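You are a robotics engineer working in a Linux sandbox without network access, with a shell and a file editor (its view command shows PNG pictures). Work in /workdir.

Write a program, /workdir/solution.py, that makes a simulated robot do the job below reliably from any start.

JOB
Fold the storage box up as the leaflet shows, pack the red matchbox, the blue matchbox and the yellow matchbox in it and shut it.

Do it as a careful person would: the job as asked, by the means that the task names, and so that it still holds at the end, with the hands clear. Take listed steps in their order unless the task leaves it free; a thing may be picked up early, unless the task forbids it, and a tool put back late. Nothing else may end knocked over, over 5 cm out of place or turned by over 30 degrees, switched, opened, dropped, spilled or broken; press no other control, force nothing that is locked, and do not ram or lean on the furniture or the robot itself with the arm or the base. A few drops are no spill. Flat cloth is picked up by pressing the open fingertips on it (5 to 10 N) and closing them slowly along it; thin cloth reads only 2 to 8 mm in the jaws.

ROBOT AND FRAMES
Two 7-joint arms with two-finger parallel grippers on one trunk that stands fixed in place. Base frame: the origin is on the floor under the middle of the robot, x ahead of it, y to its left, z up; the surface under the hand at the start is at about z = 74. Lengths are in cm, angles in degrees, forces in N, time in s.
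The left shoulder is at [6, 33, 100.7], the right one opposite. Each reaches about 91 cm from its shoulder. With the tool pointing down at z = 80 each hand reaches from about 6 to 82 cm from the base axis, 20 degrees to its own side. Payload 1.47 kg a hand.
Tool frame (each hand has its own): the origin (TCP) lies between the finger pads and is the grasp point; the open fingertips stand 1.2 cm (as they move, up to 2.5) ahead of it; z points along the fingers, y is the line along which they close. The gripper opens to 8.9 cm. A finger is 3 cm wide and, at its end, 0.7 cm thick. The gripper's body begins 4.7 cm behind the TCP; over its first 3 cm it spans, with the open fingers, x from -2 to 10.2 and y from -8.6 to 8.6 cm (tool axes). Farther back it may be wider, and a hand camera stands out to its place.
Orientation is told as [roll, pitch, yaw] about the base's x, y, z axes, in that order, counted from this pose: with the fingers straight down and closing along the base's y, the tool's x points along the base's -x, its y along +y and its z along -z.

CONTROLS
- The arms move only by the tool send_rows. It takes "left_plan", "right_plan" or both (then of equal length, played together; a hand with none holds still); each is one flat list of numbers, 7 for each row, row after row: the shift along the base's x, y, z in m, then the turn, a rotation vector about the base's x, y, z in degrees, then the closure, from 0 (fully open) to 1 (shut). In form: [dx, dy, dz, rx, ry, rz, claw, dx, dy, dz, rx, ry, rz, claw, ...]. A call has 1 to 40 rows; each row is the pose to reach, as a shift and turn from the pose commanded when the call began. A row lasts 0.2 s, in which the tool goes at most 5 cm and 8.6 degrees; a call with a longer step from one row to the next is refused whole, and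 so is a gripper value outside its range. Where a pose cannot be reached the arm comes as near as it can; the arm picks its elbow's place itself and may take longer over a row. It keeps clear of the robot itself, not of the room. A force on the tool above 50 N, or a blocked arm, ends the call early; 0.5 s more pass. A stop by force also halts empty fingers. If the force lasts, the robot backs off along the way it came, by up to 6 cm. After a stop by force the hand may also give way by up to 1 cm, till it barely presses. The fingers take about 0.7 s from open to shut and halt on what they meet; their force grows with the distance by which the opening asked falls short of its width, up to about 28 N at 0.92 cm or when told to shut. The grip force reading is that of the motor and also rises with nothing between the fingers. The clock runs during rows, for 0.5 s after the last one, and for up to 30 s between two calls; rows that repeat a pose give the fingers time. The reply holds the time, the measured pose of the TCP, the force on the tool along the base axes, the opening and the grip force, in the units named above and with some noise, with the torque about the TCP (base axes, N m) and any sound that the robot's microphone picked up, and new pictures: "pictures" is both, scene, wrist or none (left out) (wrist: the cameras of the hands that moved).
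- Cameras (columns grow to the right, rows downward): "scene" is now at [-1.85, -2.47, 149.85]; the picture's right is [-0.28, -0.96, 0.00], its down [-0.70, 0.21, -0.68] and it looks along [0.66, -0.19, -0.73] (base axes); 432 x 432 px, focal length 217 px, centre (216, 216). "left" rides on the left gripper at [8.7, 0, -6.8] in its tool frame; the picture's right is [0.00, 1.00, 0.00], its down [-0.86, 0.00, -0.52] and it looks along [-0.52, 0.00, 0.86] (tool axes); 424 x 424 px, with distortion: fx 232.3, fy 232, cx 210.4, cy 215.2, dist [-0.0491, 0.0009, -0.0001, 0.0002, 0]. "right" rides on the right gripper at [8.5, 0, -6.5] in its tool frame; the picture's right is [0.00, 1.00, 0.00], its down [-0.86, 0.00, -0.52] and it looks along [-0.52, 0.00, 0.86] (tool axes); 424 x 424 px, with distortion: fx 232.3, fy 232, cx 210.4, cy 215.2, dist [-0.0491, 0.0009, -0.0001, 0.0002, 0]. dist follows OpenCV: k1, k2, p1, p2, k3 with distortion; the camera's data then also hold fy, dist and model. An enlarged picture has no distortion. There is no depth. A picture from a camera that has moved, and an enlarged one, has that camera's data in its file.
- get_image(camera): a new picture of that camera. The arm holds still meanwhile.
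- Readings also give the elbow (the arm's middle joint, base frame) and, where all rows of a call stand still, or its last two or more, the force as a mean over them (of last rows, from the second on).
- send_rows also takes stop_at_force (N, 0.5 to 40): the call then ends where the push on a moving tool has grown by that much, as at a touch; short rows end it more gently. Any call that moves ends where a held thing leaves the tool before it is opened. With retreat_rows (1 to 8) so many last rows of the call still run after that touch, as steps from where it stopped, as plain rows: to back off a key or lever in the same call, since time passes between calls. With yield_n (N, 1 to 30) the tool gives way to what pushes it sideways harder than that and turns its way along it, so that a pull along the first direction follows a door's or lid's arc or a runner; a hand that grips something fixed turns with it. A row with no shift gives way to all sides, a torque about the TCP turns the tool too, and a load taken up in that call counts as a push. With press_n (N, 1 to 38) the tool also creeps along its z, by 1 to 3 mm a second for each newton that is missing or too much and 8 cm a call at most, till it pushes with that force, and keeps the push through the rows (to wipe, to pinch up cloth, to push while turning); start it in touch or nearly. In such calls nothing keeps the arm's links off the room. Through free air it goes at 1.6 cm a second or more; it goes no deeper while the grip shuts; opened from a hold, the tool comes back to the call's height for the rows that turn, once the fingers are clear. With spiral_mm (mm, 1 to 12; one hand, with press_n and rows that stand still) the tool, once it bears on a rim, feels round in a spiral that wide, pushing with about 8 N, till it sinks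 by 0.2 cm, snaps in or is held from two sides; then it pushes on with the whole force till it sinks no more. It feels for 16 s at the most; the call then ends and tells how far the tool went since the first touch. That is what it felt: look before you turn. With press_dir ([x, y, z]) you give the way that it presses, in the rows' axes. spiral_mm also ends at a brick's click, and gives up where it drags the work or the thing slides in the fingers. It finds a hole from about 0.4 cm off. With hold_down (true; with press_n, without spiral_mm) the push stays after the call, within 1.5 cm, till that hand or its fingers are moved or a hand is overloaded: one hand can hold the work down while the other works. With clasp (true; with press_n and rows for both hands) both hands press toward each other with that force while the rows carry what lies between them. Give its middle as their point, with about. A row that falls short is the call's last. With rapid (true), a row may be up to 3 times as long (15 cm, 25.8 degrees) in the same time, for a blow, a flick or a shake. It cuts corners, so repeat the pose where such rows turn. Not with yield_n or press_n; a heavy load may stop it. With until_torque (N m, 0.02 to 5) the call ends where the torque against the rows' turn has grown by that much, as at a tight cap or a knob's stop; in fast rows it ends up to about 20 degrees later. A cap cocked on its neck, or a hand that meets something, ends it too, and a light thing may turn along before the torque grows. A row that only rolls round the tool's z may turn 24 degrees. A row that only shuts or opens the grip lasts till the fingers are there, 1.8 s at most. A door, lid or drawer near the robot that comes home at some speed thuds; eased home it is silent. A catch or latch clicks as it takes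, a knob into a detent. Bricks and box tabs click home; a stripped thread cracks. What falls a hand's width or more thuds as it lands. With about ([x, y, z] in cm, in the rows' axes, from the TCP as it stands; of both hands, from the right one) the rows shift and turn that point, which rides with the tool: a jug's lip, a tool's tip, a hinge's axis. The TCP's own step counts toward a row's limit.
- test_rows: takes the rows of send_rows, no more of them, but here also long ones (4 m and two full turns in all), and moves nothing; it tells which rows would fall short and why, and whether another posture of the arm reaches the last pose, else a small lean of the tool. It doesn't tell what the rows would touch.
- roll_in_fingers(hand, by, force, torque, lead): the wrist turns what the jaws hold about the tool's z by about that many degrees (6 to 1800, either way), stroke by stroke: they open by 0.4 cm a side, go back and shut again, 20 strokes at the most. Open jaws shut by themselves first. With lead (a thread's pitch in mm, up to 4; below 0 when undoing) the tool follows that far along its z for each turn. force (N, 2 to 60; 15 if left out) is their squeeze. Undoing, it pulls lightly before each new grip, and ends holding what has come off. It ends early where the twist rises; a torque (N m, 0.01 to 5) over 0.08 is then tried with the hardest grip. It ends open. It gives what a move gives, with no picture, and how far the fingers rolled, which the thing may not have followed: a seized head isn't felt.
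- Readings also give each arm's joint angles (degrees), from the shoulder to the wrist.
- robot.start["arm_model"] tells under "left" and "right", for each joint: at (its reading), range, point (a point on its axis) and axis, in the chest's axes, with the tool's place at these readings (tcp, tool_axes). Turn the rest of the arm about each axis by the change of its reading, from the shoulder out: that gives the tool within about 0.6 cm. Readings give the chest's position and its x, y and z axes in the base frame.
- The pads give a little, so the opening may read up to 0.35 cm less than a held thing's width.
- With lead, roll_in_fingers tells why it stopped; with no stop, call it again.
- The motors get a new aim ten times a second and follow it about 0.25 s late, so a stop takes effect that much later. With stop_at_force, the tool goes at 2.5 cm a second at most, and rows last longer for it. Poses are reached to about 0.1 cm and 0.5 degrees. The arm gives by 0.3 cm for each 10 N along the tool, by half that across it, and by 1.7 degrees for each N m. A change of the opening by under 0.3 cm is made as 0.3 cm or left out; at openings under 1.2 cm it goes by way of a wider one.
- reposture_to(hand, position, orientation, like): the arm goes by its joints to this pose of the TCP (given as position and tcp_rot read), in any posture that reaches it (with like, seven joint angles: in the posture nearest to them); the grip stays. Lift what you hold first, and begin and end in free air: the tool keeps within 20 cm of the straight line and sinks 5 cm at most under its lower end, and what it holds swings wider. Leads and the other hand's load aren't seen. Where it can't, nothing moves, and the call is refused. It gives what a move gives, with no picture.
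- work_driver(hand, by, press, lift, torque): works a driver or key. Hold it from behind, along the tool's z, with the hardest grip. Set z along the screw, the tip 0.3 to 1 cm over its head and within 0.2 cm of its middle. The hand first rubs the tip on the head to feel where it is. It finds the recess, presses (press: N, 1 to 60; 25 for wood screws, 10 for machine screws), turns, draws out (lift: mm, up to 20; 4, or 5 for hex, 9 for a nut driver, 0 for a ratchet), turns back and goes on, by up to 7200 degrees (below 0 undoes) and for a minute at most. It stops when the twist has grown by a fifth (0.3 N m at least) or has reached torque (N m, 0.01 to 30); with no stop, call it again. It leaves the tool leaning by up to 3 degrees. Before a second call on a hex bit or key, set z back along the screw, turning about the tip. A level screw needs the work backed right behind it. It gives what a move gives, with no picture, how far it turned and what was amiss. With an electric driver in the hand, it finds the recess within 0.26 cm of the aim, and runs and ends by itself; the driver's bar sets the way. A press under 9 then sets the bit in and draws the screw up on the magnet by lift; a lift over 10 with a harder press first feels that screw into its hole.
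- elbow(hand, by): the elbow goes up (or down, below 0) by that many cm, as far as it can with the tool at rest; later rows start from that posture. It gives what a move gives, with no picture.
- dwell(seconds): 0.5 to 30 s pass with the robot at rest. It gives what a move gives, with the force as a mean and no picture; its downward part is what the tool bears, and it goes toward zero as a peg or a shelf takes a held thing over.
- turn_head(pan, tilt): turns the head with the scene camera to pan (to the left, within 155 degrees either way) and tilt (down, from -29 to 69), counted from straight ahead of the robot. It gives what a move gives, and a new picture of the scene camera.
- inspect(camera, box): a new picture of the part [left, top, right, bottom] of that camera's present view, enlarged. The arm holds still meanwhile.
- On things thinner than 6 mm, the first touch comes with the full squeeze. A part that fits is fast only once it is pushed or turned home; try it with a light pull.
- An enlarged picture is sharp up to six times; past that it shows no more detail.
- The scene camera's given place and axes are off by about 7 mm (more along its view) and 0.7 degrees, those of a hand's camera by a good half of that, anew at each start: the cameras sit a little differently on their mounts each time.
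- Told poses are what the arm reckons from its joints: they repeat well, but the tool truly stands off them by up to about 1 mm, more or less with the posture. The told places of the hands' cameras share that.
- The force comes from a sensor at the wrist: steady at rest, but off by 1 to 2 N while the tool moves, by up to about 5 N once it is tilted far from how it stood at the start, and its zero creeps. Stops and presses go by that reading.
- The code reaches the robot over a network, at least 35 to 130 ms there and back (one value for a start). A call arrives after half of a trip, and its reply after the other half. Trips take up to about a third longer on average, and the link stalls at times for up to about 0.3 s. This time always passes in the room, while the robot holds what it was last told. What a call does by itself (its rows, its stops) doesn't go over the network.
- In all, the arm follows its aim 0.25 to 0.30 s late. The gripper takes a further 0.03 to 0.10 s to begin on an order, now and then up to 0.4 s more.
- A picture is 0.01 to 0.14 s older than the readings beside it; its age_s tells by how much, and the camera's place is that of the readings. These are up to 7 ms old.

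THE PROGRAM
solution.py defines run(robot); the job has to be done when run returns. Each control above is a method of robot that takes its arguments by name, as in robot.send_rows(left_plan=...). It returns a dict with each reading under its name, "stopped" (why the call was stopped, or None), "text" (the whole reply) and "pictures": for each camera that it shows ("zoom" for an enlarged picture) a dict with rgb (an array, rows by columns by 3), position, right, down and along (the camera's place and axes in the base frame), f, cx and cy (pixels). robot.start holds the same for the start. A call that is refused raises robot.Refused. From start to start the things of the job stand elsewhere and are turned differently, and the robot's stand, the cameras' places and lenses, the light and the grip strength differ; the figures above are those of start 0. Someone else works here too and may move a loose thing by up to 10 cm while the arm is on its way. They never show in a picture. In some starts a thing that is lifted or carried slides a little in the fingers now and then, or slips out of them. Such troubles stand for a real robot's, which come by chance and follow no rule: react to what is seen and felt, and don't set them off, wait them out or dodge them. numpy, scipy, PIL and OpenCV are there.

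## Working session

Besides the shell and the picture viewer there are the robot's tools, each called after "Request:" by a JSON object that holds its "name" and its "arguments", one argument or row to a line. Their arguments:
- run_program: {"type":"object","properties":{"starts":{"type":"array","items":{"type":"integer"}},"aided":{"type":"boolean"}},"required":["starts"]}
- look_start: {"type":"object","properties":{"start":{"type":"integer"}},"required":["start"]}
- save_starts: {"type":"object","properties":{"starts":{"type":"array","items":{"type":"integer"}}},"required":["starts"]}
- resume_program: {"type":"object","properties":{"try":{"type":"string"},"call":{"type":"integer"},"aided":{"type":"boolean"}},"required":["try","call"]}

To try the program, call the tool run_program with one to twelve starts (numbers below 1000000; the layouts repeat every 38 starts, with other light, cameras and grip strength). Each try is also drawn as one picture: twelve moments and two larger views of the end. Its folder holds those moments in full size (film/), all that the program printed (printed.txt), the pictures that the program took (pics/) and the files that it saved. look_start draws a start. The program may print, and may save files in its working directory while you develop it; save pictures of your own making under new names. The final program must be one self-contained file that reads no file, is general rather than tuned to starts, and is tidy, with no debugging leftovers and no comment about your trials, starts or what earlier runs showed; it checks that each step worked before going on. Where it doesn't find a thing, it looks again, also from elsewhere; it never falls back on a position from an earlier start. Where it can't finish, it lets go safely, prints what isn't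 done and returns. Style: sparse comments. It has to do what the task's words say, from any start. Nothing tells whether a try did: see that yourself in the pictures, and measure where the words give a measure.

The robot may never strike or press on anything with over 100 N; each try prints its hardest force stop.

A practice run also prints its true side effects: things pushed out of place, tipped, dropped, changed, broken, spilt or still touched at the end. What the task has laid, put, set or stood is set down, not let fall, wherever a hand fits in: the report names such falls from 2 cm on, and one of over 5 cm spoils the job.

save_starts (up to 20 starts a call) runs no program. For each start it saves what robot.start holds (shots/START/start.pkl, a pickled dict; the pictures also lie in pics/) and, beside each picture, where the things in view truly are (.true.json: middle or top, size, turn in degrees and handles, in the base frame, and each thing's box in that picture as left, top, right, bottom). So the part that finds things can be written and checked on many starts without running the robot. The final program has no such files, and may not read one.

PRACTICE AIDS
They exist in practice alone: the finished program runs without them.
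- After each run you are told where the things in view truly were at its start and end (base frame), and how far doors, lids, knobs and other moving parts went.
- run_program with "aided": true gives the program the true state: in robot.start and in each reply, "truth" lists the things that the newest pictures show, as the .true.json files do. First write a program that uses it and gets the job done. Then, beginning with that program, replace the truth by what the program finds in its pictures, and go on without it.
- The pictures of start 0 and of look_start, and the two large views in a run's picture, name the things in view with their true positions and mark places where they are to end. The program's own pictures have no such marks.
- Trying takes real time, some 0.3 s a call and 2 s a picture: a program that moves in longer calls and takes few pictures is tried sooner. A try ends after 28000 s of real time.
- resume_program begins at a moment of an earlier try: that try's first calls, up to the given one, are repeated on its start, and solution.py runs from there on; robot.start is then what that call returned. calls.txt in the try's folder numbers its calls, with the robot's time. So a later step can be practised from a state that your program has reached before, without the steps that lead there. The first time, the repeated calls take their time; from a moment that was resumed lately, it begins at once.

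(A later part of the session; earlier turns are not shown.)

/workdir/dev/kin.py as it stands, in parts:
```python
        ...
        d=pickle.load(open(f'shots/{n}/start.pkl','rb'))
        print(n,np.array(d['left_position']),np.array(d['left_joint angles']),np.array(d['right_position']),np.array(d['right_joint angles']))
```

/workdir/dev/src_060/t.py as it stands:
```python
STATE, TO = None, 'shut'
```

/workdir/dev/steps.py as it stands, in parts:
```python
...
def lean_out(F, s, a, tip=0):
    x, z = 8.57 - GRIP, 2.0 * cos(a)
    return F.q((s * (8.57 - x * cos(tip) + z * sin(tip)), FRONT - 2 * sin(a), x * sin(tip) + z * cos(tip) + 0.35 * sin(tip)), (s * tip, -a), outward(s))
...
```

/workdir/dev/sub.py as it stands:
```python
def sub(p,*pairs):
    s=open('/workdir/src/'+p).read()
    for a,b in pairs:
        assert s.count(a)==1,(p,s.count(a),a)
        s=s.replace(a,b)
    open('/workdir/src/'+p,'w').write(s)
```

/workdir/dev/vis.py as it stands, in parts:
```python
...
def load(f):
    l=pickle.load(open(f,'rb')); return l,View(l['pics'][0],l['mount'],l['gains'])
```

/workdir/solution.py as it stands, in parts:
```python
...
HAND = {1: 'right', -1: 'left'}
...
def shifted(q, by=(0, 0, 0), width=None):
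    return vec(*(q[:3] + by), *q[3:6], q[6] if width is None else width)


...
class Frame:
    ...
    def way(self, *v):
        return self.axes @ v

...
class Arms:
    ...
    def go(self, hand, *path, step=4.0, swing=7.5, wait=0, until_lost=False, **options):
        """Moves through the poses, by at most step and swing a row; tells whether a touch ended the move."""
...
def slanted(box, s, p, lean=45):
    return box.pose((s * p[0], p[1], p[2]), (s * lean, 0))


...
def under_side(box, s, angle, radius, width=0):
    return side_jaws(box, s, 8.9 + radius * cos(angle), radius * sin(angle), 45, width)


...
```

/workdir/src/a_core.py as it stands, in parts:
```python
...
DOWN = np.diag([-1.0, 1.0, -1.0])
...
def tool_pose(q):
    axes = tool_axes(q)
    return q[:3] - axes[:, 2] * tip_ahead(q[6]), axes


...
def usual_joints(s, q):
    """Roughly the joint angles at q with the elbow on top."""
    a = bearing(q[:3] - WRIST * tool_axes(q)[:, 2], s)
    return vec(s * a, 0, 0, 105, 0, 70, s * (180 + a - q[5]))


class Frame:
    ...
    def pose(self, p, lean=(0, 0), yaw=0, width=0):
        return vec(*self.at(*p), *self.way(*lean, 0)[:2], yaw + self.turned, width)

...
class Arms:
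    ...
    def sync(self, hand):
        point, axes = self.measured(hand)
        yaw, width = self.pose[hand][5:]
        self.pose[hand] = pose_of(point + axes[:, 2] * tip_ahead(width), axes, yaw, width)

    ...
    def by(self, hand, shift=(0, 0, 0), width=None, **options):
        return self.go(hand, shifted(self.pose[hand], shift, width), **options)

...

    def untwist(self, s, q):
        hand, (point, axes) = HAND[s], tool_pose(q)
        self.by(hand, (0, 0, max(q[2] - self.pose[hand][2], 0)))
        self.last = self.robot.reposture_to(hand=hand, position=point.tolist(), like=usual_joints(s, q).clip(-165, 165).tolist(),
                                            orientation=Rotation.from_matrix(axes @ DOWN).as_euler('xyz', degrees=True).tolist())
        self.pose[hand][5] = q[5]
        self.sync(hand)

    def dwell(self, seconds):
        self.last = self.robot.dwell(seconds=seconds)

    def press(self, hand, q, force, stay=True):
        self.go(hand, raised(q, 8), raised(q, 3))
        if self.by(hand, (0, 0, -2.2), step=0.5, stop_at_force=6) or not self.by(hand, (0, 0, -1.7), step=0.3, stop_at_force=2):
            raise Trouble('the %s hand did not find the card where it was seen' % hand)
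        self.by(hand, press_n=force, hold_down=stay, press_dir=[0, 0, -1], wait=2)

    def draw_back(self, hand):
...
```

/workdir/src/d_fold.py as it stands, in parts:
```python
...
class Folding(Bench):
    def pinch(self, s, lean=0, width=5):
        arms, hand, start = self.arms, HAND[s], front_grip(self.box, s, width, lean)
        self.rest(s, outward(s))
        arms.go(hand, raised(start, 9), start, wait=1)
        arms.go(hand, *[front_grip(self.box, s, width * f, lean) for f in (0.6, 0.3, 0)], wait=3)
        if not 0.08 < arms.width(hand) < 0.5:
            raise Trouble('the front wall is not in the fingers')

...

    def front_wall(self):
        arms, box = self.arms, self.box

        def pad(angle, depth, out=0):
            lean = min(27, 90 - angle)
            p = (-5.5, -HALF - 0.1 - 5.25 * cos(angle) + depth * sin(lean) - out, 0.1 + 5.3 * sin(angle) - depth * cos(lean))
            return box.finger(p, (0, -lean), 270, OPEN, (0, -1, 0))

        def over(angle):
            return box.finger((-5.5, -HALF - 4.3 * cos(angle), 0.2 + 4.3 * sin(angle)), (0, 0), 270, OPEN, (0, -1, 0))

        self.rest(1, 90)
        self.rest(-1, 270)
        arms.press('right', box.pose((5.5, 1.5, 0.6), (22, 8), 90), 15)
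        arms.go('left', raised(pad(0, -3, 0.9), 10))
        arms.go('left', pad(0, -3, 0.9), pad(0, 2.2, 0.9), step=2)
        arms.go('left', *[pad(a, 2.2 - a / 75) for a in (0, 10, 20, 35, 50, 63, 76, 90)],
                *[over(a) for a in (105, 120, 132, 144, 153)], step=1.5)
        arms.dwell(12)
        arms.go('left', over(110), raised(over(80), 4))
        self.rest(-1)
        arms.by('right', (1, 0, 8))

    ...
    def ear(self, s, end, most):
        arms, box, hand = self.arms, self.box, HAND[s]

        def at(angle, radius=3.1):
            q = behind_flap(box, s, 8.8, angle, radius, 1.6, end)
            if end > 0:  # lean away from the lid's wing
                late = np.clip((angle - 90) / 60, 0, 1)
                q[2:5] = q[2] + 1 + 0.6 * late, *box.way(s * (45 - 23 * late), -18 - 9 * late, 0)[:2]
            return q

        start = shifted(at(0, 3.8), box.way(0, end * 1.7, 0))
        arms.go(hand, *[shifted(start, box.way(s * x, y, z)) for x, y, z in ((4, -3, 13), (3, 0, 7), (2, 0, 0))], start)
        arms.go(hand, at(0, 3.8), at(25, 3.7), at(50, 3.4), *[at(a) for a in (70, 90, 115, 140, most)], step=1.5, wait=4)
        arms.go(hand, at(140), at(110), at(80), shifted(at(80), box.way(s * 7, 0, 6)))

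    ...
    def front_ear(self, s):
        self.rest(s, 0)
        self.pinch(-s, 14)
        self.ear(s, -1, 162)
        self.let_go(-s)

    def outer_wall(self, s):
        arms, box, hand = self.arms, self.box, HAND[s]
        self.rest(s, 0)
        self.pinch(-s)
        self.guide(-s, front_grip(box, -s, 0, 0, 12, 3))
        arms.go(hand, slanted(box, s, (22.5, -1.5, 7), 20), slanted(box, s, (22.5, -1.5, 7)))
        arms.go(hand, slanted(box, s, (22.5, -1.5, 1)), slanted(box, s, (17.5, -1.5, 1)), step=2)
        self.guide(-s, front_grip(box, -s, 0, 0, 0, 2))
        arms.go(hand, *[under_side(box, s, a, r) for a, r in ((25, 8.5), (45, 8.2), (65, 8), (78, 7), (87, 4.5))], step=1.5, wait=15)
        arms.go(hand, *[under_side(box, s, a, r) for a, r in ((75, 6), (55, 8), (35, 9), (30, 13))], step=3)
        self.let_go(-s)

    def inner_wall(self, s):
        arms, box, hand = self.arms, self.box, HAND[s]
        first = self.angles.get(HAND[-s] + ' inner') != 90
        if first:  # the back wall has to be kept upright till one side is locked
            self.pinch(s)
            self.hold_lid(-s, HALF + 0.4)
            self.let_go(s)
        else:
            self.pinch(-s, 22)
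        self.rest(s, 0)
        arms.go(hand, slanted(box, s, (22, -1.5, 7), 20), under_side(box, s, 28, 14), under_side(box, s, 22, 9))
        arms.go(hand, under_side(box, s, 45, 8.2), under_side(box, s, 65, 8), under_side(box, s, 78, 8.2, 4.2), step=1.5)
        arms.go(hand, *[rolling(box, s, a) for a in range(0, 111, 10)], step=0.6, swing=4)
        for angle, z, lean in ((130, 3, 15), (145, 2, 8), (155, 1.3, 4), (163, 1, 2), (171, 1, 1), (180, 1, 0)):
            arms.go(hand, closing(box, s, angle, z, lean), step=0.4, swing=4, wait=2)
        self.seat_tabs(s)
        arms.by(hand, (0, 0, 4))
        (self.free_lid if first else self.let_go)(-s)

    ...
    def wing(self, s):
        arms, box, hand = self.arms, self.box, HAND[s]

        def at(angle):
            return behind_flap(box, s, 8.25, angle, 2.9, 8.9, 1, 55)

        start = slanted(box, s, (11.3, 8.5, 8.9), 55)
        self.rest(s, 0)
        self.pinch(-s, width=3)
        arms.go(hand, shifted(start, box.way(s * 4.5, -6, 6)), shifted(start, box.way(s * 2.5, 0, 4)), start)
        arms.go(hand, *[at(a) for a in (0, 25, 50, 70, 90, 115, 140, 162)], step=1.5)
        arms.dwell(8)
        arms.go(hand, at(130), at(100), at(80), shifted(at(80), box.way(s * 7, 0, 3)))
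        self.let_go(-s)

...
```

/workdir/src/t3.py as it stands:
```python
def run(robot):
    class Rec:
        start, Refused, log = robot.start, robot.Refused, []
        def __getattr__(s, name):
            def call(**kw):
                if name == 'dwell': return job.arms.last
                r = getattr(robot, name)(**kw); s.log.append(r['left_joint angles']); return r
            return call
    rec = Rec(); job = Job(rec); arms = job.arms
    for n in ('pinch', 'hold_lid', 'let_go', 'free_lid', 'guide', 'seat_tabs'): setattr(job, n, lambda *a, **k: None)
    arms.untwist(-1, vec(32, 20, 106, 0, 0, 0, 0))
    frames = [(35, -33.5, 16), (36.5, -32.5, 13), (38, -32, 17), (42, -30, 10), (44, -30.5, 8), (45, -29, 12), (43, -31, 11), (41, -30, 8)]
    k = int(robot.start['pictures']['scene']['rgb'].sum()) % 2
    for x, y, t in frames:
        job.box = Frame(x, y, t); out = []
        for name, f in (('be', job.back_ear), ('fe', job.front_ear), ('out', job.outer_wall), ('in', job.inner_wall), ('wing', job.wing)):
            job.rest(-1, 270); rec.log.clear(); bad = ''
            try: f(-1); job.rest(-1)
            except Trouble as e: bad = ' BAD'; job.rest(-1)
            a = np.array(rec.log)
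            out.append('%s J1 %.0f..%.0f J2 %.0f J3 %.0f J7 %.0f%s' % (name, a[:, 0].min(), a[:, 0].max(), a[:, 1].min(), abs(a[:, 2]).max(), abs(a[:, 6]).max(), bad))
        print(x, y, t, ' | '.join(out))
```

Request:
{"name": "run_program", "arguments": {
  "starts": [12],
  "aided": true
}}

```text
start 12: the program ran to its end; ended at 1365 s after 606 calls; force stops 0; side effects: none; picture: runs/066_start12/film.png
truly, at the start (base frame, cm): storage box middle [61.6, -31.0, 74.1], turned -59.0 degrees; red matchbox middle [83.1, 0.9, 74.8], turned -63.0 degrees; storage box inside top [61.9, -30.8, 74.2], turned -59.0 degrees; blue matchbox middle [81.0, -47.5, 74.8], turned -180.0 degrees; yellow matchbox middle [62.0, -1.3, 74.8], turned 162.0 degrees; storage box front wall middle [54.7, -35.2, 74.1], turned to 0.0 degrees (shut 90.0, open 0.0); storage box right front ear middle [60.3, -44.2, 74.1], turned to -0.0 degrees (shut 90.0, open 0.0); yellow little drawer middle [61.0, 15.5, 79.2], turned 0.0 degrees; short paste brush middle [69.4, 6.5, 83.6], turned -90.0 degrees; storage box left front ear middle [49.3, -25.9, 74.1], turned to -0.0 degrees (shut 90.0, open 0.0); storage box right outer wall middle [67.4, -40.7, 74.1], turned to -0.0 degrees (shut 90.0, open 0.0); storage box left outer wall middle [55.8, -21.3, 74.1], turned to -0.0 degrees (shut 90.0, open 0.0); glue pot middle [68.5, 6.5, 77.3], turned -90.0 degrees; storage box right wall top middle [68.9, -43.2, 74.1], turned to 0.0 degrees (shut 90.0, open 0.0); storage box left inner wall middle [52.8, -16.4, 74.1], turned to 0.0 degrees (shut 90.0, open 0.0); storage box left wall top middle [54.3, -18.8, 74.1], turned to 0.0 degrees (shut 90.0, open 0.0)
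truly, at the end (base frame, cm): storage box middle [61.6, -31.0, 74.1], turned -59.0 degrees; red matchbox middle [83.1, 0.9, 74.8], turned -63.0 degrees; storage box inside top [61.9, -30.8, 74.2], turned -59.0 degrees; blue matchbox middle [81.0, -47.5, 74.8], turned -180.0 degrees; yellow matchbox middle [62.0, -1.3, 74.8], turned 162.0 degrees; storage box front wall middle [54.7, -35.2, 74.1], turned to 0.0 degrees (shut 90.0, open 0.0); storage box right front ear middle [60.3, -44.2, 74.1], turned to -0.0 degrees (shut 90.0, open 0.0); storage box left front ear middle [49.3, -25.9, 74.1], turned to -0.0 degrees (shut 90.0, open 0.0); storage box left inner wall middle [52.8, -16.4, 74.1], turned to 0.0 degrees (shut 90.0, open 0.0); storage box left wall top middle [54.3, -18.8, 74.1], turned to 0.0 degrees (shut 90.0, open 0.0); storage box right outer wall middle [67.4, -40.7, 74.1], turned to -0.0 degrees (shut 90.0, open 0.0); storage box left outer wall middle [55.8, -21.3, 74.1], turned to -0.0 degrees (shut 90.0, open 0.0); storage box right wall top middle [68.9, -43.2, 74.1], turned to 0.0 degrees (shut 90.0, open 0.0); storage box right inner wall middle [70.4, -45.7, 74.1], turned to 0.0 degrees (shut 90.0, open 0.0); storage box back wall middle [68.5, -26.9, 74.1], turned to -0.0 degrees (shut 90.0, open 0.0); storage box right back ear middle [73.9, -36.1, 74.1], turned to 0.0 degrees (shut 90.0, open 0.0)
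truly, parts that move: storage box front wall turns from 90 (shut) to 0 (open) degrees: 0 at the start, 0 to 0 on the way, 0 at the end; storage box right front ear turns from 90 (shut) to 0 (open) degrees: -0 at the start, -0 to -0 on the way, -0 at the end; storage box left front ear turns from 90 (shut) to 0 (open) degrees: -0 at the start, -0 to -0 on the way, -0 at the end; storage box right outer wall turns from 90 (shut) to 0 (open) degrees: -0 at the start, -0 to -0 on the way, -0 at the end; storage box left outer wall turns from 90 (shut) to 0 (open) degrees: -0 at the start, -0 to -0 on the way, -0 at the end; storage box right wall top turns from 90 (shut) to 0 (open) degrees: 0 at the start, 0 to 0 on the way, 0 at the end; storage box left inner wall turns from 90 (shut) to 0 (open) degrees: 0 at the start, 0 to 0 on the way, 0 at the end; storage box left wall top turns from 90 (shut) to 0 (open) degrees: 0 at the start, 0 to 0 on the way, 0 at the end
35 -33.5 16 be J1 40..64 J2 -14 J3 24 J7 168 | fe J1 -40..87 J2 -13 J3 119 J7 168 | out J1 -4..88 J2 -13 J3 74 J7 168 | in J1 46..115 J2 -13 J3 46 J7 168 | wing J1 -5..66 J2 -25 J3 72 J7 168
36.5 -32.5 13 be J1 46..103 J2 -13 J3 41 J7 160 | fe J1 9..48 J2 -13 J3 58 J7 160 | out J1 -15..48 J2 -13 J3 81 J7 170 | in J1 21..120 J2 -13 J3 56 J7 159 | wing J1 -71..47 J2 -14 J3 140 J7 161
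38 -32 17 be J1 46..111 J2 -13 J3 60 J7 166 | fe J1 -4..48 J2 -24 J3 68 J7 166 | out J1 -9..68 J2 -13 J3 74 J7 165 | in J1 38..109 J2 -13 J3 44 J7 165 | wing J1 -16..50 J2 -31 J3 77 J7 166
42 -30 10 be J1 2..103 J2 -11 J3 52 J7 157 | fe J1 -24..49 J2 -24 J3 76 J7 155 | out J1 -69..50 J2 -11 J3 129 J7 177 | in J1 -2..84 J2 -11 J3 60 J7 162 | wing J1 -68..50 J2 -11 J3 128 J7 166
44 -30.5 8 be J1 -2..95 J2 -7 J3 54 J7 156 | fe J1 -15..40 J2 -14 J3 67 J7 157 | out J1 -26..38 J2 -14 J3 74 J7 176 | in J1 -3..75 J2 -7 J3 58 J7 164 | wing J1 -61..40 J2 -7 J3 117 J7 153
45 -29 12 be J1 2..99 J2 -10 J3 49 J7 155 | fe J1 -21..37 J2 -18 J3 72 J7 155 | out J1 -27..41 J2 -19 J3 77 J7 176 | in J1 -3..80 J2 -10 J3 59 J7 163 | wing J1 -68..38 J2 -10 J3 125 J7 156
43 -31 11 be J1 18..102 J2 -9 J3 47 J7 155 | fe J1 -4..47 J2 -8 J3 59 J7 152 | out J1 -23..48 J2 -8 J3 77 J7 177 | in J1 1..85 J2 -8 J3 58 J7 160 | wing J1 -25..50 J2 -19 J3 79 J7 176
41 -30 8 be J1 -18..101 J2 -22 J3 70 J7 154 | fe J1 38..175 J2 -50 J3 120 J7 175 BAD | out J1 -70..51 J2 -12 J3 129 J7 176 | in J1 -4..81 J2 -11 J3 61 J7 163 | wing J1 -67..51 J2 -11 J3 127 J7 167
```

```bash
cd /workdir; python - <<'EOF'
import sys; sys.path.insert(0,'dev')
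from sub import sub
sub('d_fold.py',
("""    def front_wall(self):
""","""    def lean_out(self, s):
        \"\"\"Lowers the hand beside the box before it leans, so that its elbow swings out the short way.\"\"\"
        self.arms.go(HAND[s], *[slanted(self.box, s, (22.5, -1.5, 7), lean) for lean in (20, 45)])

    def front_wall(self):
"""),
("        arms.go(hand, slanted(box, s, (22.5, -1.5, 7), 20), slanted(box, s, (22.5, -1.5, 7)))\n","        self.lean_out(s)\n"),
("        arms.go(hand, slanted(box, s, (22, -1.5, 7), 20), under_side(box, s, 28, 14), under_side(box, s, 22, 9))\n","        self.lean_out(s)\n        arms.go(hand, under_side(box, s, 28, 14), under_side(box, s, 22, 9))\n"),
("""        start = shifted(at(0, 3.8), box.way(0, end * 1.7, 0))
""","""        start = shifted(at(0, 3.8), box.way(0, end * 1.7, 0))
        self.lean_out(s)
"""),
("""        self.pinch(-s, width=3)
""","""        self.pinch(-s, width=3)
        self.lean_out(s)
"""))
s=open('src/t3.py').read()
a=s.index('    frames ='); b=s.index('        job.box =')
s=s[:a]+'''    frames = [(41, -30, 8), (35, -33.5, 16), (39, -30, 10), (40, -31, 11), (37, -32, 13), (42, -29, 9), (43, -29.5, 8), (38, -33, 16), (41.5, -29.5, 11), (36.5, -32, 18), (44, -29.5, 10), (40, -29, 7)]
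    import zlib
    k = zlib.crc32(robot.start['pictures']['scene']['rgb'].tobytes())
    known = {%s}
    for x, y, t in frames[known.get(tuple(robot.start['left_position'][:1]), 0)::3]:
'''+s[b:]
import pickle
s=s%', '.join('(%r,): %d'%(pickle.load(open('shots/%d/start.pkl'%n,'rb'))['left_position'][0],k) for k,n in enumerate((12,4,5)))
print(s[s.index('known ='):][:100])
open('src/t3.py','w').write(s)
EOF
cat src/[a-e]*_*.py src/t3.py > solution.py
```

```text
Traceback (most recent call last):
  File "<stdin>", line 30, in <module>
TypeError: not enough arguments for format string
```

Request:
{"name": "run_program", "arguments": {
  "starts": [12,4,5],
  "aided": true
}}

```text
start 12: the program ran to its end; ended at 1427 s after 641 calls; force stops 0; side effects: none; picture: runs/067_start12/film.png
truly, at the start (base frame, cm): storage box middle [61.6, -31.0, 74.1], turned -59.0 degrees; red matchbox middle [83.1, 0.9, 74.8], turned -63.0 degrees; storage box inside top [61.9, -30.8, 74.2], turned -59.0 degrees; blue matchbox middle [81.0, -47.5, 74.8], turned -180.0 degrees; yellow matchbox middle [62.0, -1.3, 74.8], turned 162.0 degrees; storage box front wall middle [54.7, -35.2, 74.1], turned to 0.0 degrees (shut 90.0, open 0.0); storage box right front ear middle [60.3, -44.2, 74.1], turned to -0.0 degrees (shut 90.0, open 0.0); yellow little drawer middle [61.0, 15.5, 79.2], turned 0.0 degrees; short paste brush middle [69.4, 6.5, 83.6], turned -90.0 degrees; storage box left front ear middle [49.3, -25.9, 74.1], turned to -0.0 degrees (shut 90.0, open 0.0); storage box right outer wall middle [67.4, -40.7, 74.1], turned to -0.0 degrees (shut 90.0, open 0.0); storage box left outer wall middle [55.8, -21.3, 74.1], turned to -0.0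 degrees (shut 90.0, open 0.0); glue pot middle [68.5, 6.5, 77.3], turned -90.0 degrees; storage box right wall top middle [68.9, -43.2, 74.1], turned to 0.0 degrees (shut 90.0, open 0.0); storage box left inner wall middle [52.8, -16.4, 74.1], turned to 0.0 degrees (shut 90.0, open 0.0); storage box left wall top middle [54.3, -18.8, 74.1], turned to 0.0 degrees (shut 90.0, open 0.0)
truly, at the end (base frame, cm): storage box middle [61.6, -31.0, 74.1], turned -59.0 degrees; red matchbox middle [83.1, 0.9, 74.8], turned -63.0 degrees; storage box inside top [61.9, -30.8, 74.2], turned -59.0 degrees; blue matchbox middle [81.0, -47.5, 74.8], turned -180.0 degrees; yellow matchbox middle [62.0, -1.3, 74.8], turned 162.0 degrees; storage box front wall middle [54.7, -35.2, 74.1], turned to 0.0 degrees (shut 90.0, open 0.0); storage box right front ear middle [60.3, -44.2, 74.1], turned to -0.0 degrees (shut 90.0, open 0.0); storage box left front ear middle [49.3, -25.9, 74.1], turned to -0.0 degrees (shut 90.0, open 0.0); storage box left inner wall middle [52.8, -16.4, 74.1], turned to 0.0 degrees (shut 90.0, open 0.0); storage box left wall top middle [54.3, -18.8, 74.1], turned to 0.0 degrees (shut 90.0, open 0.0); storage box right outer wall middle [67.4, -40.7, 74.1], turned to -0.0 degrees (shut 90.0, open 0.0); storage box left outer wall middle [55.8, -21.3, 74.1], turned to -0.0 degrees (shut 90.0, open 0.0); storage box right wall top middle [68.9, -43.2, 74.1], turned to 0.0 degrees (shut 90.0, open 0.0); storage box right inner wall middle [70.4, -45.7, 74.1], turned to 0.0 degrees (shut 90.0, open 0.0); storage box back wall middle [68.5, -26.9, 74.1], turned to -0.0 degrees (shut 90.0, open 0.0); storage box right back ear middle [73.9, -36.1, 74.1], turned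 to 0.0 degrees (shut 90.0, open 0.0)
truly, parts that move: storage box front wall turns from 90 (shut) to 0 (open) degrees: 0 at the start, 0 to 0 on the way, 0 at the end; storage box right front ear turns from 90 (shut) to 0 (open) degrees: -0 at the start, -0 to -0 on the way, -0 at the end; storage box left front ear turns from 90 (shut) to 0 (open) degrees: -0 at the start, -0 to -0 on the way, -0 at the end; storage box right outer wall turns from 90 (shut) to 0 (open) degrees: -0 at the start, -0 to -0 on the way, -0 at the end; storage box left outer wall turns from 90 (shut) to 0 (open) degrees: -0 at the start, -0 to -0 on the way, -0 at the end; storage box right wall top turns from 90 (shut) to 0 (open) degrees: 0 at the start, 0 to 0 on the way, 0 at the end; storage box left inner wall turns from 90 (shut) to 0 (open) degrees: 0 at the start, 0 to 0 on the way, 0 at the end; storage box left wall top turns from 90 (shut) to 0 (open) degrees: 0 at the start, 0 to 0 on the way, 0 at the end
35 -33.5 16 be J1 -4..168 J2 -14 J3 116 J7 168 | fe J1 -3..64 J2 -14 J3 74 J7 168 | out J1 -3..86 J2 -14 J3 74 J7 168 | in J1 -4..174 J2 -13 J3 117 J7 168 | wing J1 -5..64 J2 -23 J3 74 J7 168
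36.5 -32.5 13 be J1 -14..111 J2 -13 J3 80 J7 169 | fe J1 -14..49 J2 -13 J3 80 J7 169 | out J1 -14..48 J2 -13 J3 80 J7 169 | in J1 -14..120 J2 -13 J3 81 J7 169 | wing J1 -71..51 J2 -14 J3 139 J7 168
38 -32 17 be J1 -8..169 J2 -13 J3 116 J7 165 | fe J1 -9..47 J2 -13 J3 73 J7 165 | out J1 -8..74 J2 -13 J3 73 J7 166 | in J1 -9..130 J2 -21 J3 74 J7 165 | wing J1 -14..46 J2 -29 J3 76 J7 165
42 -30 10 be J1 -26..103 J2 -11 J3 79 J7 176 | fe J1 -27..49 J2 -24 J3 79 J7 176 | out J1 -26..50 J2 -24 J3 79 J7 177 | in J1 -26..86 J2 -11 J3 79 J7 176 | wing J1 -68..48 J2 -11 J3 128 J7 176
44 -30.5 8 be J1 -26..94 J2 -7 J3 74 J7 177 | fe J1 -26..42 J2 -16 J3 78 J7 176 | out J1 -26..38 J2 -14 J3 75 J7 176 | in J1 -26..74 J2 -7 J3 74 J7 176 | wing J1 -33..42 J2 -18 J3 84 J7 176
45 -29 12 be J1 -27..99 J2 -10 J3 77 J7 176 | fe J1 -27..36 J2 -18 J3 78 J7 177 | out J1 -27..40 J2 -19 J3 78 J7 177 | in J1 -28..80 J2 -10 J3 78 J7 177 | wing J1 -66..38 J2 -9 J3 123 J7 177
43 -31 11 be J1 -23..101 J2 -8 J3 77 J7 176 | fe J1 -23..50 J2 -8 J3 77 J7 176 | out J1 -23..49 J2 -9 J3 77 J7 177 | in J1 -23..87 J2 -8 J3 77 J7 176 | wing J1 -26..51 J2 -20 J3 80 J7 177
41 -30 8 be J1 -28..102 J2 -25 J3 79 J7 176 | fe J1 -69..51 J2 -12 J3 128 J7 176 | out J1 -70..49 J2 -12 J3 129 J7 176 | in J1 -28..83 J2 -12 J3 79 J7 176 | wing J1 -67..51 J2 -12 J3 127 J7 176

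start 4: the program crashed; ended at 1305 s after 585 calls; force stops 0; side effects: none; picture: runs/067_start4/film.png
truly, at the start (base frame, cm): storage box middle [63.0, -24.2, 74.1], turned -58.0 degrees; red matchbox middle [78.1, -0.3, 74.8], turned 7.0 degrees; storage box inside top [63.3, -24.0, 74.2], turned -58.0 degrees; blue matchbox middle [66.3, -48.7, 74.8], turned 126.0 degrees; yellow matchbox middle [83.6, -7.4, 75.0], turned -58.0 degrees; storage box right front ear middle [61.9, -37.4, 74.1], turned to -0.0 degrees (shut 90.0, open 0.0); storage box front wall middle [56.2, -28.5, 74.1], turned to 0.0 degrees (shut 90.0, open 0.0); short paste brush middle [69.4, 1.5, 83.6], turned -90.0 degrees; yellow little drawer middle [61.0, 10.5, 79.2], turned 0.0 degrees; storage box right outer wall middle [68.9, -33.8, 74.1], turned to -0.0 degrees (shut 90.0, open 0.0); storage box left front ear middle [50.6, -19.3, 74.1], turned to -0.0 degrees (shut 90.0, open 0.0); storage box right wall top middle [70.5, -36.3, 74.1], turned to -0.0 degrees (shut 90.0, open 0.0); storage box left inner wall middle [53.9, -9.7, 74.1], turned to 0.0 degrees (shut 90.0, open 0.0); storage box right inner wall middle [72.0, -38.7, 74.1], turned to 0.0 degrees (shut 90.0, open 0.0); storage box left wall top middle [55.4, -12.1, 74.1], turned to 0.0 degrees (shut 90.0, open 0.0); glue pot middle [68.5, 1.5, 77.3], turned -90.0 degrees
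truly, at the end (base frame, cm): storage box middle [63.0, -24.2, 74.1], turned -58.0 degrees; red matchbox middle [78.1, -0.3, 74.8], turned 7.0 degrees; storage box inside top [63.3, -24.0, 74.2], turned -58.0 degrees; blue matchbox middle [66.3, -48.7, 74.8], turned 126.0 degrees; yellow matchbox middle [83.6, -7.4, 75.0], turned -58.0 degrees; storage box right front ear middle [61.9, -37.4, 74.1], turned to -0.0 degrees (shut 90.0, open 0.0); storage box front wall middle [56.2, -28.5, 74.1], turned to 0.0 degrees (shut 90.0, open 0.0); storage box right outer wall middle [68.9, -33.8, 74.1], turned to -0.0 degrees (shut 90.0, open 0.0); storage box left front ear middle [50.6, -19.3, 74.1], turned to -0.0 degrees (shut 90.0, open 0.0); storage box right wall top middle [70.5, -36.3, 74.1], turned to -0.0 degrees (shut 90.0, open 0.0); storage box right inner wall middle [72.0, -38.7, 74.1], turned to 0.0 degrees (shut 90.0, open 0.0); storage box left inner wall middle [53.9, -9.7, 74.1], turned to 0.0 degrees (shut 90.0, open 0.0); storage box left wall top middle [55.4, -12.1, 74.1], turned to 0.0 degrees (shut 90.0, open 0.0); storage box left outer wall middle [57.0, -14.6, 74.1], turned to 0.0 degrees (shut 90.0, open 0.0); storage box right back ear middle [75.3, -29.1, 74.1], turned to 0.0 degrees (shut 90.0, open 0.0); storage box back wall middle [69.8, -20.0, 74.1], turned to -0.0 degrees (shut 90.0, open 0.0)
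truly, parts that move: storage box right front ear turns from 90 (shut) to 0 (open) degrees: -0 at the start, -0 to -0 on the way, -0 at the end; storage box front wall turns from 90 (shut) to 0 (open) degrees: 0 at the start, 0 to 0 on the way, 0 at the end; storage box right outer wall turns from 90 (shut) to 0 (open) degrees: -0 at the start, -0 to -0 on the way, -0 at the end; storage box left front ear turns from 90 (shut) to 0 (open) degrees: -0 at the start, -0 to -0 on the way, -0 at the end; storage box right wall top turns from 90 (shut) to 0 (open) degrees: -0 at the start, -0 to -0 on the way, -0 at the end; storage box left inner wall turns from 90 (shut) to 0 (open) degrees: 0 at the start, 0 to 0 on the way, 0 at the end; storage box right inner wall turns from 90 (shut) to 0 (open) degrees: 0 at the start, 0 to 0 on the way, 0 at the end; storage box left wall top turns from 90 (shut) to 0 (open) degrees: 0 at the start, 0 to 0 on the way, 0 at the end
11 J2 -14 J3 81 J7 169 | fe J1 -14..48 J2 -14 J3 80 J7 167 | out J1 -15..49 J2 -14 J3 81 J7 170 | in J1 -14..120 J2 -13 J3 80 J7 169 | wing J1 -70..48 J2 -13 J3 138 J7 169
38 -32 17 be J1 -9..123 J2 -13 J3 74 J7 164 | fe J1 -9..50 J2 -13 J3 74 J7 166 | out J1 -9..72 J2 -13 J3 75 J7 165 | in J1 -8..131 J2 -22 J3 73 J7 165 | wing J1 -15..47 J2 -30 J3 77 J7 165
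42 -30 10 be J1 -27..102 J2 -11 J3 79 J7 177 | fe J1 -26..50 J2 -24 J3 79 J7 176 | out J1 -26..50 J2 -24 J3 79 J7 177 | in J1 -27..86 J2 -11 J3 79 J7 177 | wing J1 -68..49 J2 -11 J3 128 J7 176
44 -30.5 8 be J1 -25..95 J2 -7 J3 75 J7 176 | fe J1 -26..38 J2 -13 J3 74 J7 176 | out J1 -26..38 J2 -14 J3 74 J7 176 | in J1 -25..75 J2 -7 J3 74 J7 175 | wing J1 -34..41 J2 -18 J3 86 J7 177
45 -29 12 be J1 -28..99 J2 -10 J3 78 J7 177 | fe J1 -27..37 J2 -17 J3 77 J7 176 | out J1 -28..40 J2 -19 J3 78 J7 176 | in J1 -28..80 J2 -10 J3 78 J7 176 | wing J1 -67..39 J2 -10 J3 124 J7 176
43 -31 11 be J1 -23..102 J2 -8 J3 77 J7 177 | fe J1 -23..46 J2 -9 J3 77 J7 177 | out J1 -23..49 J2 -9 J3 77 J7 176 | in J1 -23..87 J2 -8 J3 77 J7 177 | wing J1 -23..54 J2 -19 J3 77 J7 176
Traceback (most recent call last):
  File "solution.py", line 1320, in run
    try: f(-1); job.rest(-1)
                ~~~~~~~~^^^^
  File "solution.py", line 721, in rest
    arms.untwist(s, raised(goal, 12))
    ~~~~~~~~~~~~^^^^^^^^^^^^^^^^^^^^^
  File "solution.py", line 228, in untwist
    self.last = self.robot.reposture_to(hand=hand, position=point.tolist(), like=usual_joints(s, q).clip(-165, 165).tolist(),
                ~~~~~~~~~~~~~~~~~~~~~~~^^^^^^^^^^^^^^^^^^^^^^^^^^^^^^^^^^^^^^^^^^^^^^^^^^^^^^^^^^^^^^^^^^^^^^^^^^^^^^^^^^^^^^
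  File "solution.py", line 1309, in call
    r = getattr(robot, name)(**kw); s.log.append(r['left_joint angles']); return r
Refused: it found no way there; nothing moved

start 5: the program ran to its end; ended at 1396 s after 638 calls; force stops 0; side effects: none; picture: runs/067_start5/film.png
truly, at the start (base frame, cm): storage box middle [60.3, -25.3, 74.1], turned -76.0 degrees; red matchbox middle [70.0, -3.0, 74.8], turned 65.0 degrees; storage box inside top [60.7, -25.2, 74.2], turned -76.0 degrees; blue matchbox middle [80.9, -42.2, 74.8], turned 77.0 degrees; yellow matchbox middle [76.6, 4.8, 74.8], turned -146.0 degrees; yellow little drawer middle [61.0, 15.5, 79.2], turned 0.0 degrees; storage box right front ear middle [55.2, -37.5, 74.1], turned to -0.0 degrees (shut 90.0, open 0.0); short paste brush middle [69.4, 6.5, 83.6], turned -90.0 degrees; storage box front wall middle [52.5, -27.2, 74.1], turned to 0.0 degrees (shut 90.0, open 0.0); storage box right outer wall middle [63.0, -36.2, 74.1], turned to -0.0 degrees (shut 90.0, open 0.0); storage box right wall top middle [63.7, -39.1, 74.1], turned to 0.0 degrees (shut 90.0, open 0.0); storage box left inner wall middle [56.2, -8.6, 74.1], turned to 0.0 degrees (shut 90.0, open 0.0); storage box right inner wall middle [64.4, -41.9, 74.1], turned to 0.0 degrees (shut 90.0, open 0.0); glue pot middle [68.5, 6.5, 77.3], turned -90.0 degrees; storage box left wall top middle [56.9, -11.4, 74.1], turned to 0.0 degrees (shut 90.0, open 0.0); storage box left front ear middle [50.1, -16.8, 74.1], turned to -0.0 degrees (shut 90.0, open 0.0)
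truly, at the end (base frame, cm): storage box middle [60.3, -25.3, 74.1], turned -76.0 degrees; red matchbox middle [70.0, -3.0, 74.8], turned 65.0 degrees; storage box inside top [60.7, -25.2, 74.2], turned -76.0 degrees; blue matchbox middle [80.9, -42.2, 74.8], turned 77.0 degrees; yellow matchbox middle [76.6, 4.8, 74.8], turned -146.0 degrees; storage box right front ear middle [55.2, -37.5, 74.1], turned to -0.0 degrees (shut 90.0, open 0.0); storage box left front ear middle [50.1, -16.8, 74.1], turned to -0.0 degrees (shut 90.0, open 0.0); storage box front wall middle [52.5, -27.2, 74.1], turned to 0.0 degrees (shut 90.0, open 0.0); storage box right outer wall middle [63.0, -36.2, 74.1], turned to -0.0 degrees (shut 90.0, open 0.0); storage box right wall top middle [63.7, -39.1, 74.1], turned to 0.0 degrees (shut 90.0, open 0.0); storage box left inner wall middle [56.2, -8.6, 74.1], turned to 0.0 degrees (shut 90.0, open 0.0); storage box right inner wall middle [64.4, -41.9, 74.1], turned to 0.0 degrees (shut 90.0, open 0.0); storage box left wall top middle [56.9, -11.4, 74.1], turned to 0.0 degrees (shut 90.0, open 0.0); storage box left outer wall middle [57.6, -14.3, 74.1], turned to -0.0 degrees (shut 90.0, open 0.0); storage box right back ear middle [70.5, -33.7, 74.1], turned to 0.0 degrees (shut 90.0, open 0.0); storage box back wall middle [68.2, -23.3, 74.1], turned to -0.0 degrees (shut 90.0, open 0.0)
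truly, parts that move: storage box right front ear turns from 90 (shut) to 0 (open) degrees: -0 at the start, -0 to -0 on the way, -0 at the end; storage box front wall turns from 90 (shut) to 0 (open) degrees: 0 at the start, 0 to 0 on the way, 0 at the end; storage box right outer wall turns from 90 (shut) to 0 (open) degrees: -0 at the start, -0 to -0 on the way, -0 at the end; storage box right wall top turns from 90 (shut) to 0 (open) degrees: 0 at the start, 0 to 0 on the way, 0 at the end; storage box left inner wall turns from 90 (shut) to 0 (open) degrees: 0 at the start, 0 to 0 on the way, 0 at the end; storage box right inner wall turns from 90 (shut) to 0 (open) degrees: 0 at the start, 0 to 0 on the way, 0 at the end; storage box left wall top turns from 90 (shut) to 0 (open) degrees: 0 at the start, 0 to 0 on the way, 0 at the end; storage box left front ear turns from 90 (shut) to 0 (open) degrees: -0 at the start, -0 to -0 on the way, -0 at the end
35 -33.5 16 be J1 -4..169 J2 -13 J3 116 J7 168 | fe J1 -4..63 J2 -14 J3 74 J7 167 | out J1 -3..78 J2 -14 J3 74 J7 168 | in J1 -4..174 J2 -13 J3 117 J7 168 | wing J1 -5..64 J2 -24 J3 75 J7 168
36.5 -32.5 13 be J1 -14..111 J2 -13 J3 80 J7 170 | fe J1 -14..49 J2 -13 J3 81 J7 169 | out J1 -14..48 J2 -13 J3 80 J7 169 | in J1 -15..119 J2 -14 J3 80 J7 169 | wing J1 -71..48 J2 -13 J3 139 J7 169
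38 -32 17 be J1 -8..168 J2 -13 J3 116 J7 166 | fe J1 -9..48 J2 -13 J3 75 J7 166 | out J1 -9..67 J2 -13 J3 75 J7 166 | in J1 -8..133 J2 -23 J3 72 J7 165 | wing J1 -15..48 J2 -30 J3 77 J7 166
42 -30 10 be J1 -26..102 J2 -11 J3 79 J7 176 | fe J1 -26..49 J2 -22 J3 79 J7 176 | out J1 -26..50 J2 -24 J3 79 J7 177 | in J1 -26..86 J2 -11 J3 79 J7 177 | wing J1 -67..51 J2 -11 J3 127 J7 177
44 -30.5 8 be J1 -25..94 J2 -7 J3 74 J7 177 | fe J1 -26..42 J2 -13 J3 74 J7 177 | out J1 -26..39 J2 -16 J3 75 J7 177 | in J1 -26..74 J2 -7 J3 75 J7 177 | wing J1 -62..39 J2 -7 J3 118 J7 177
45 -29 12 be J1 -28..99 J2 -10 J3 78 J7 177 | fe J1 -27..39 J2 -18 J3 78 J7 177 | out J1 -28..39 J2 -20 J3 77 J7 177 | in J1 -27..81 J2 -10 J3 77 J7 177 | wing J1 -67..39 J2 -9 J3 124 J7 177
43 -31 11 be J1 -23..102 J2 -9 J3 77 J7 177 | fe J1 -23..47 J2 -8 J3 77 J7 177 | out J1 -23..49 J2 -8 J3 77 J7 177 | in J1 -23..86 J2 -8 J3 77 J7 177 | wing J1 -27..51 J2 -20 J3 80 J7 177
41 -30 8 be J1 -28..103 J2 -11 J3 79 J7 177 | fe J1 -68..51 J2 -12 J3 128 J7 177 | out J1 -70..50 J2 -12 J3 130 J7 177 | in J1 -28..84 J2 -11 J3 79 J7 177 | wing J1 -65..49 J2 -12 J3 126 J7 176
```

```bash
cd /workdir; python - <<'EOF'
import sys; sys.path.insert(0,'dev')
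from sub import sub
sub('d_fold.py',
("        self.lean_out(s)\n        arms.go(hand, under_side(box, s, 28, 14), under_side(box, s, 22, 9))\n","        arms.go(hand, slanted(box, s, (22, -1.5, 7), 20), under_side(box, s, 28, 14), under_side(box, s, 22, 9))\n"),
("""        start = shifted(at(0, 3.8), box.way(0, end * 1.7, 0))
        self.lean_out(s)
""","""        start = shifted(at(0, 3.8), box.way(0, end * 1.7, 0))
"""),
("""        self.pinch(-s, 14)
""","""        self.pinch(-s, 14)
        self.lean_out(s)
"""))
s=open('src/a_core.py').read()
a=s.index('    def untwist(self'); b=s.index('    def dwell(self')
s=s[:a]+'''    def untwist(self, s, q):
        """Takes the arm by its joints to its usual posture at q, or near there."""
        hand = HAND[s]
        for shift in ((0, 0, 0), (0, -5 * s, 3), (-5, 0, 6)):
            goal = shifted(q, shift)
            point, axes = tool_pose(goal)
            self.by(hand, (0, 0, max(goal[2] - self.pose[hand][2], 0)))
            try:
                self.last = self.robot.reposture_to(
                    hand=hand, position=point.tolist(), like=usual_joints(s, goal).clip(-165, 165).tolist(),
                    orientation=Rotation.from_matrix(axes @ DOWN).as_euler('xyz', degrees=True).tolist())
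            except self.robot.Refused:
                continue
            self.pose[hand][5] = q[5]
            return self.sync(hand)

'''+s[b:]
open('src/a_core.py','w').write(s)
EOF
./mk.sh src/y_aid.py src/t.py; python -c "import solution" && echo built; ls dev/dry*.py; sed -n 1,40p dev/dry3.py
```

```text
built
dev/dry.py
dev/dry2.py
dev/dry3.py
from dry2 import *
for edge,sh in ((22,0),(22,5),(27,0),(27,5),(32,0),(37,0),(37,5),(42,0),(47,0),(47,5)):
    j.mat=SimpleNamespace(edge=edge,left=sh-4.7); S.plan(None,j); w=j.work
    for k,D in DD.items(): print(edge,sh,k,'%.1f %.1f %.0f'%(*w.origin[:2],w.turned),fmt(ev(D,*w.origin[:2],w.turned+3*(k=='W2'),edge,sh)))
```

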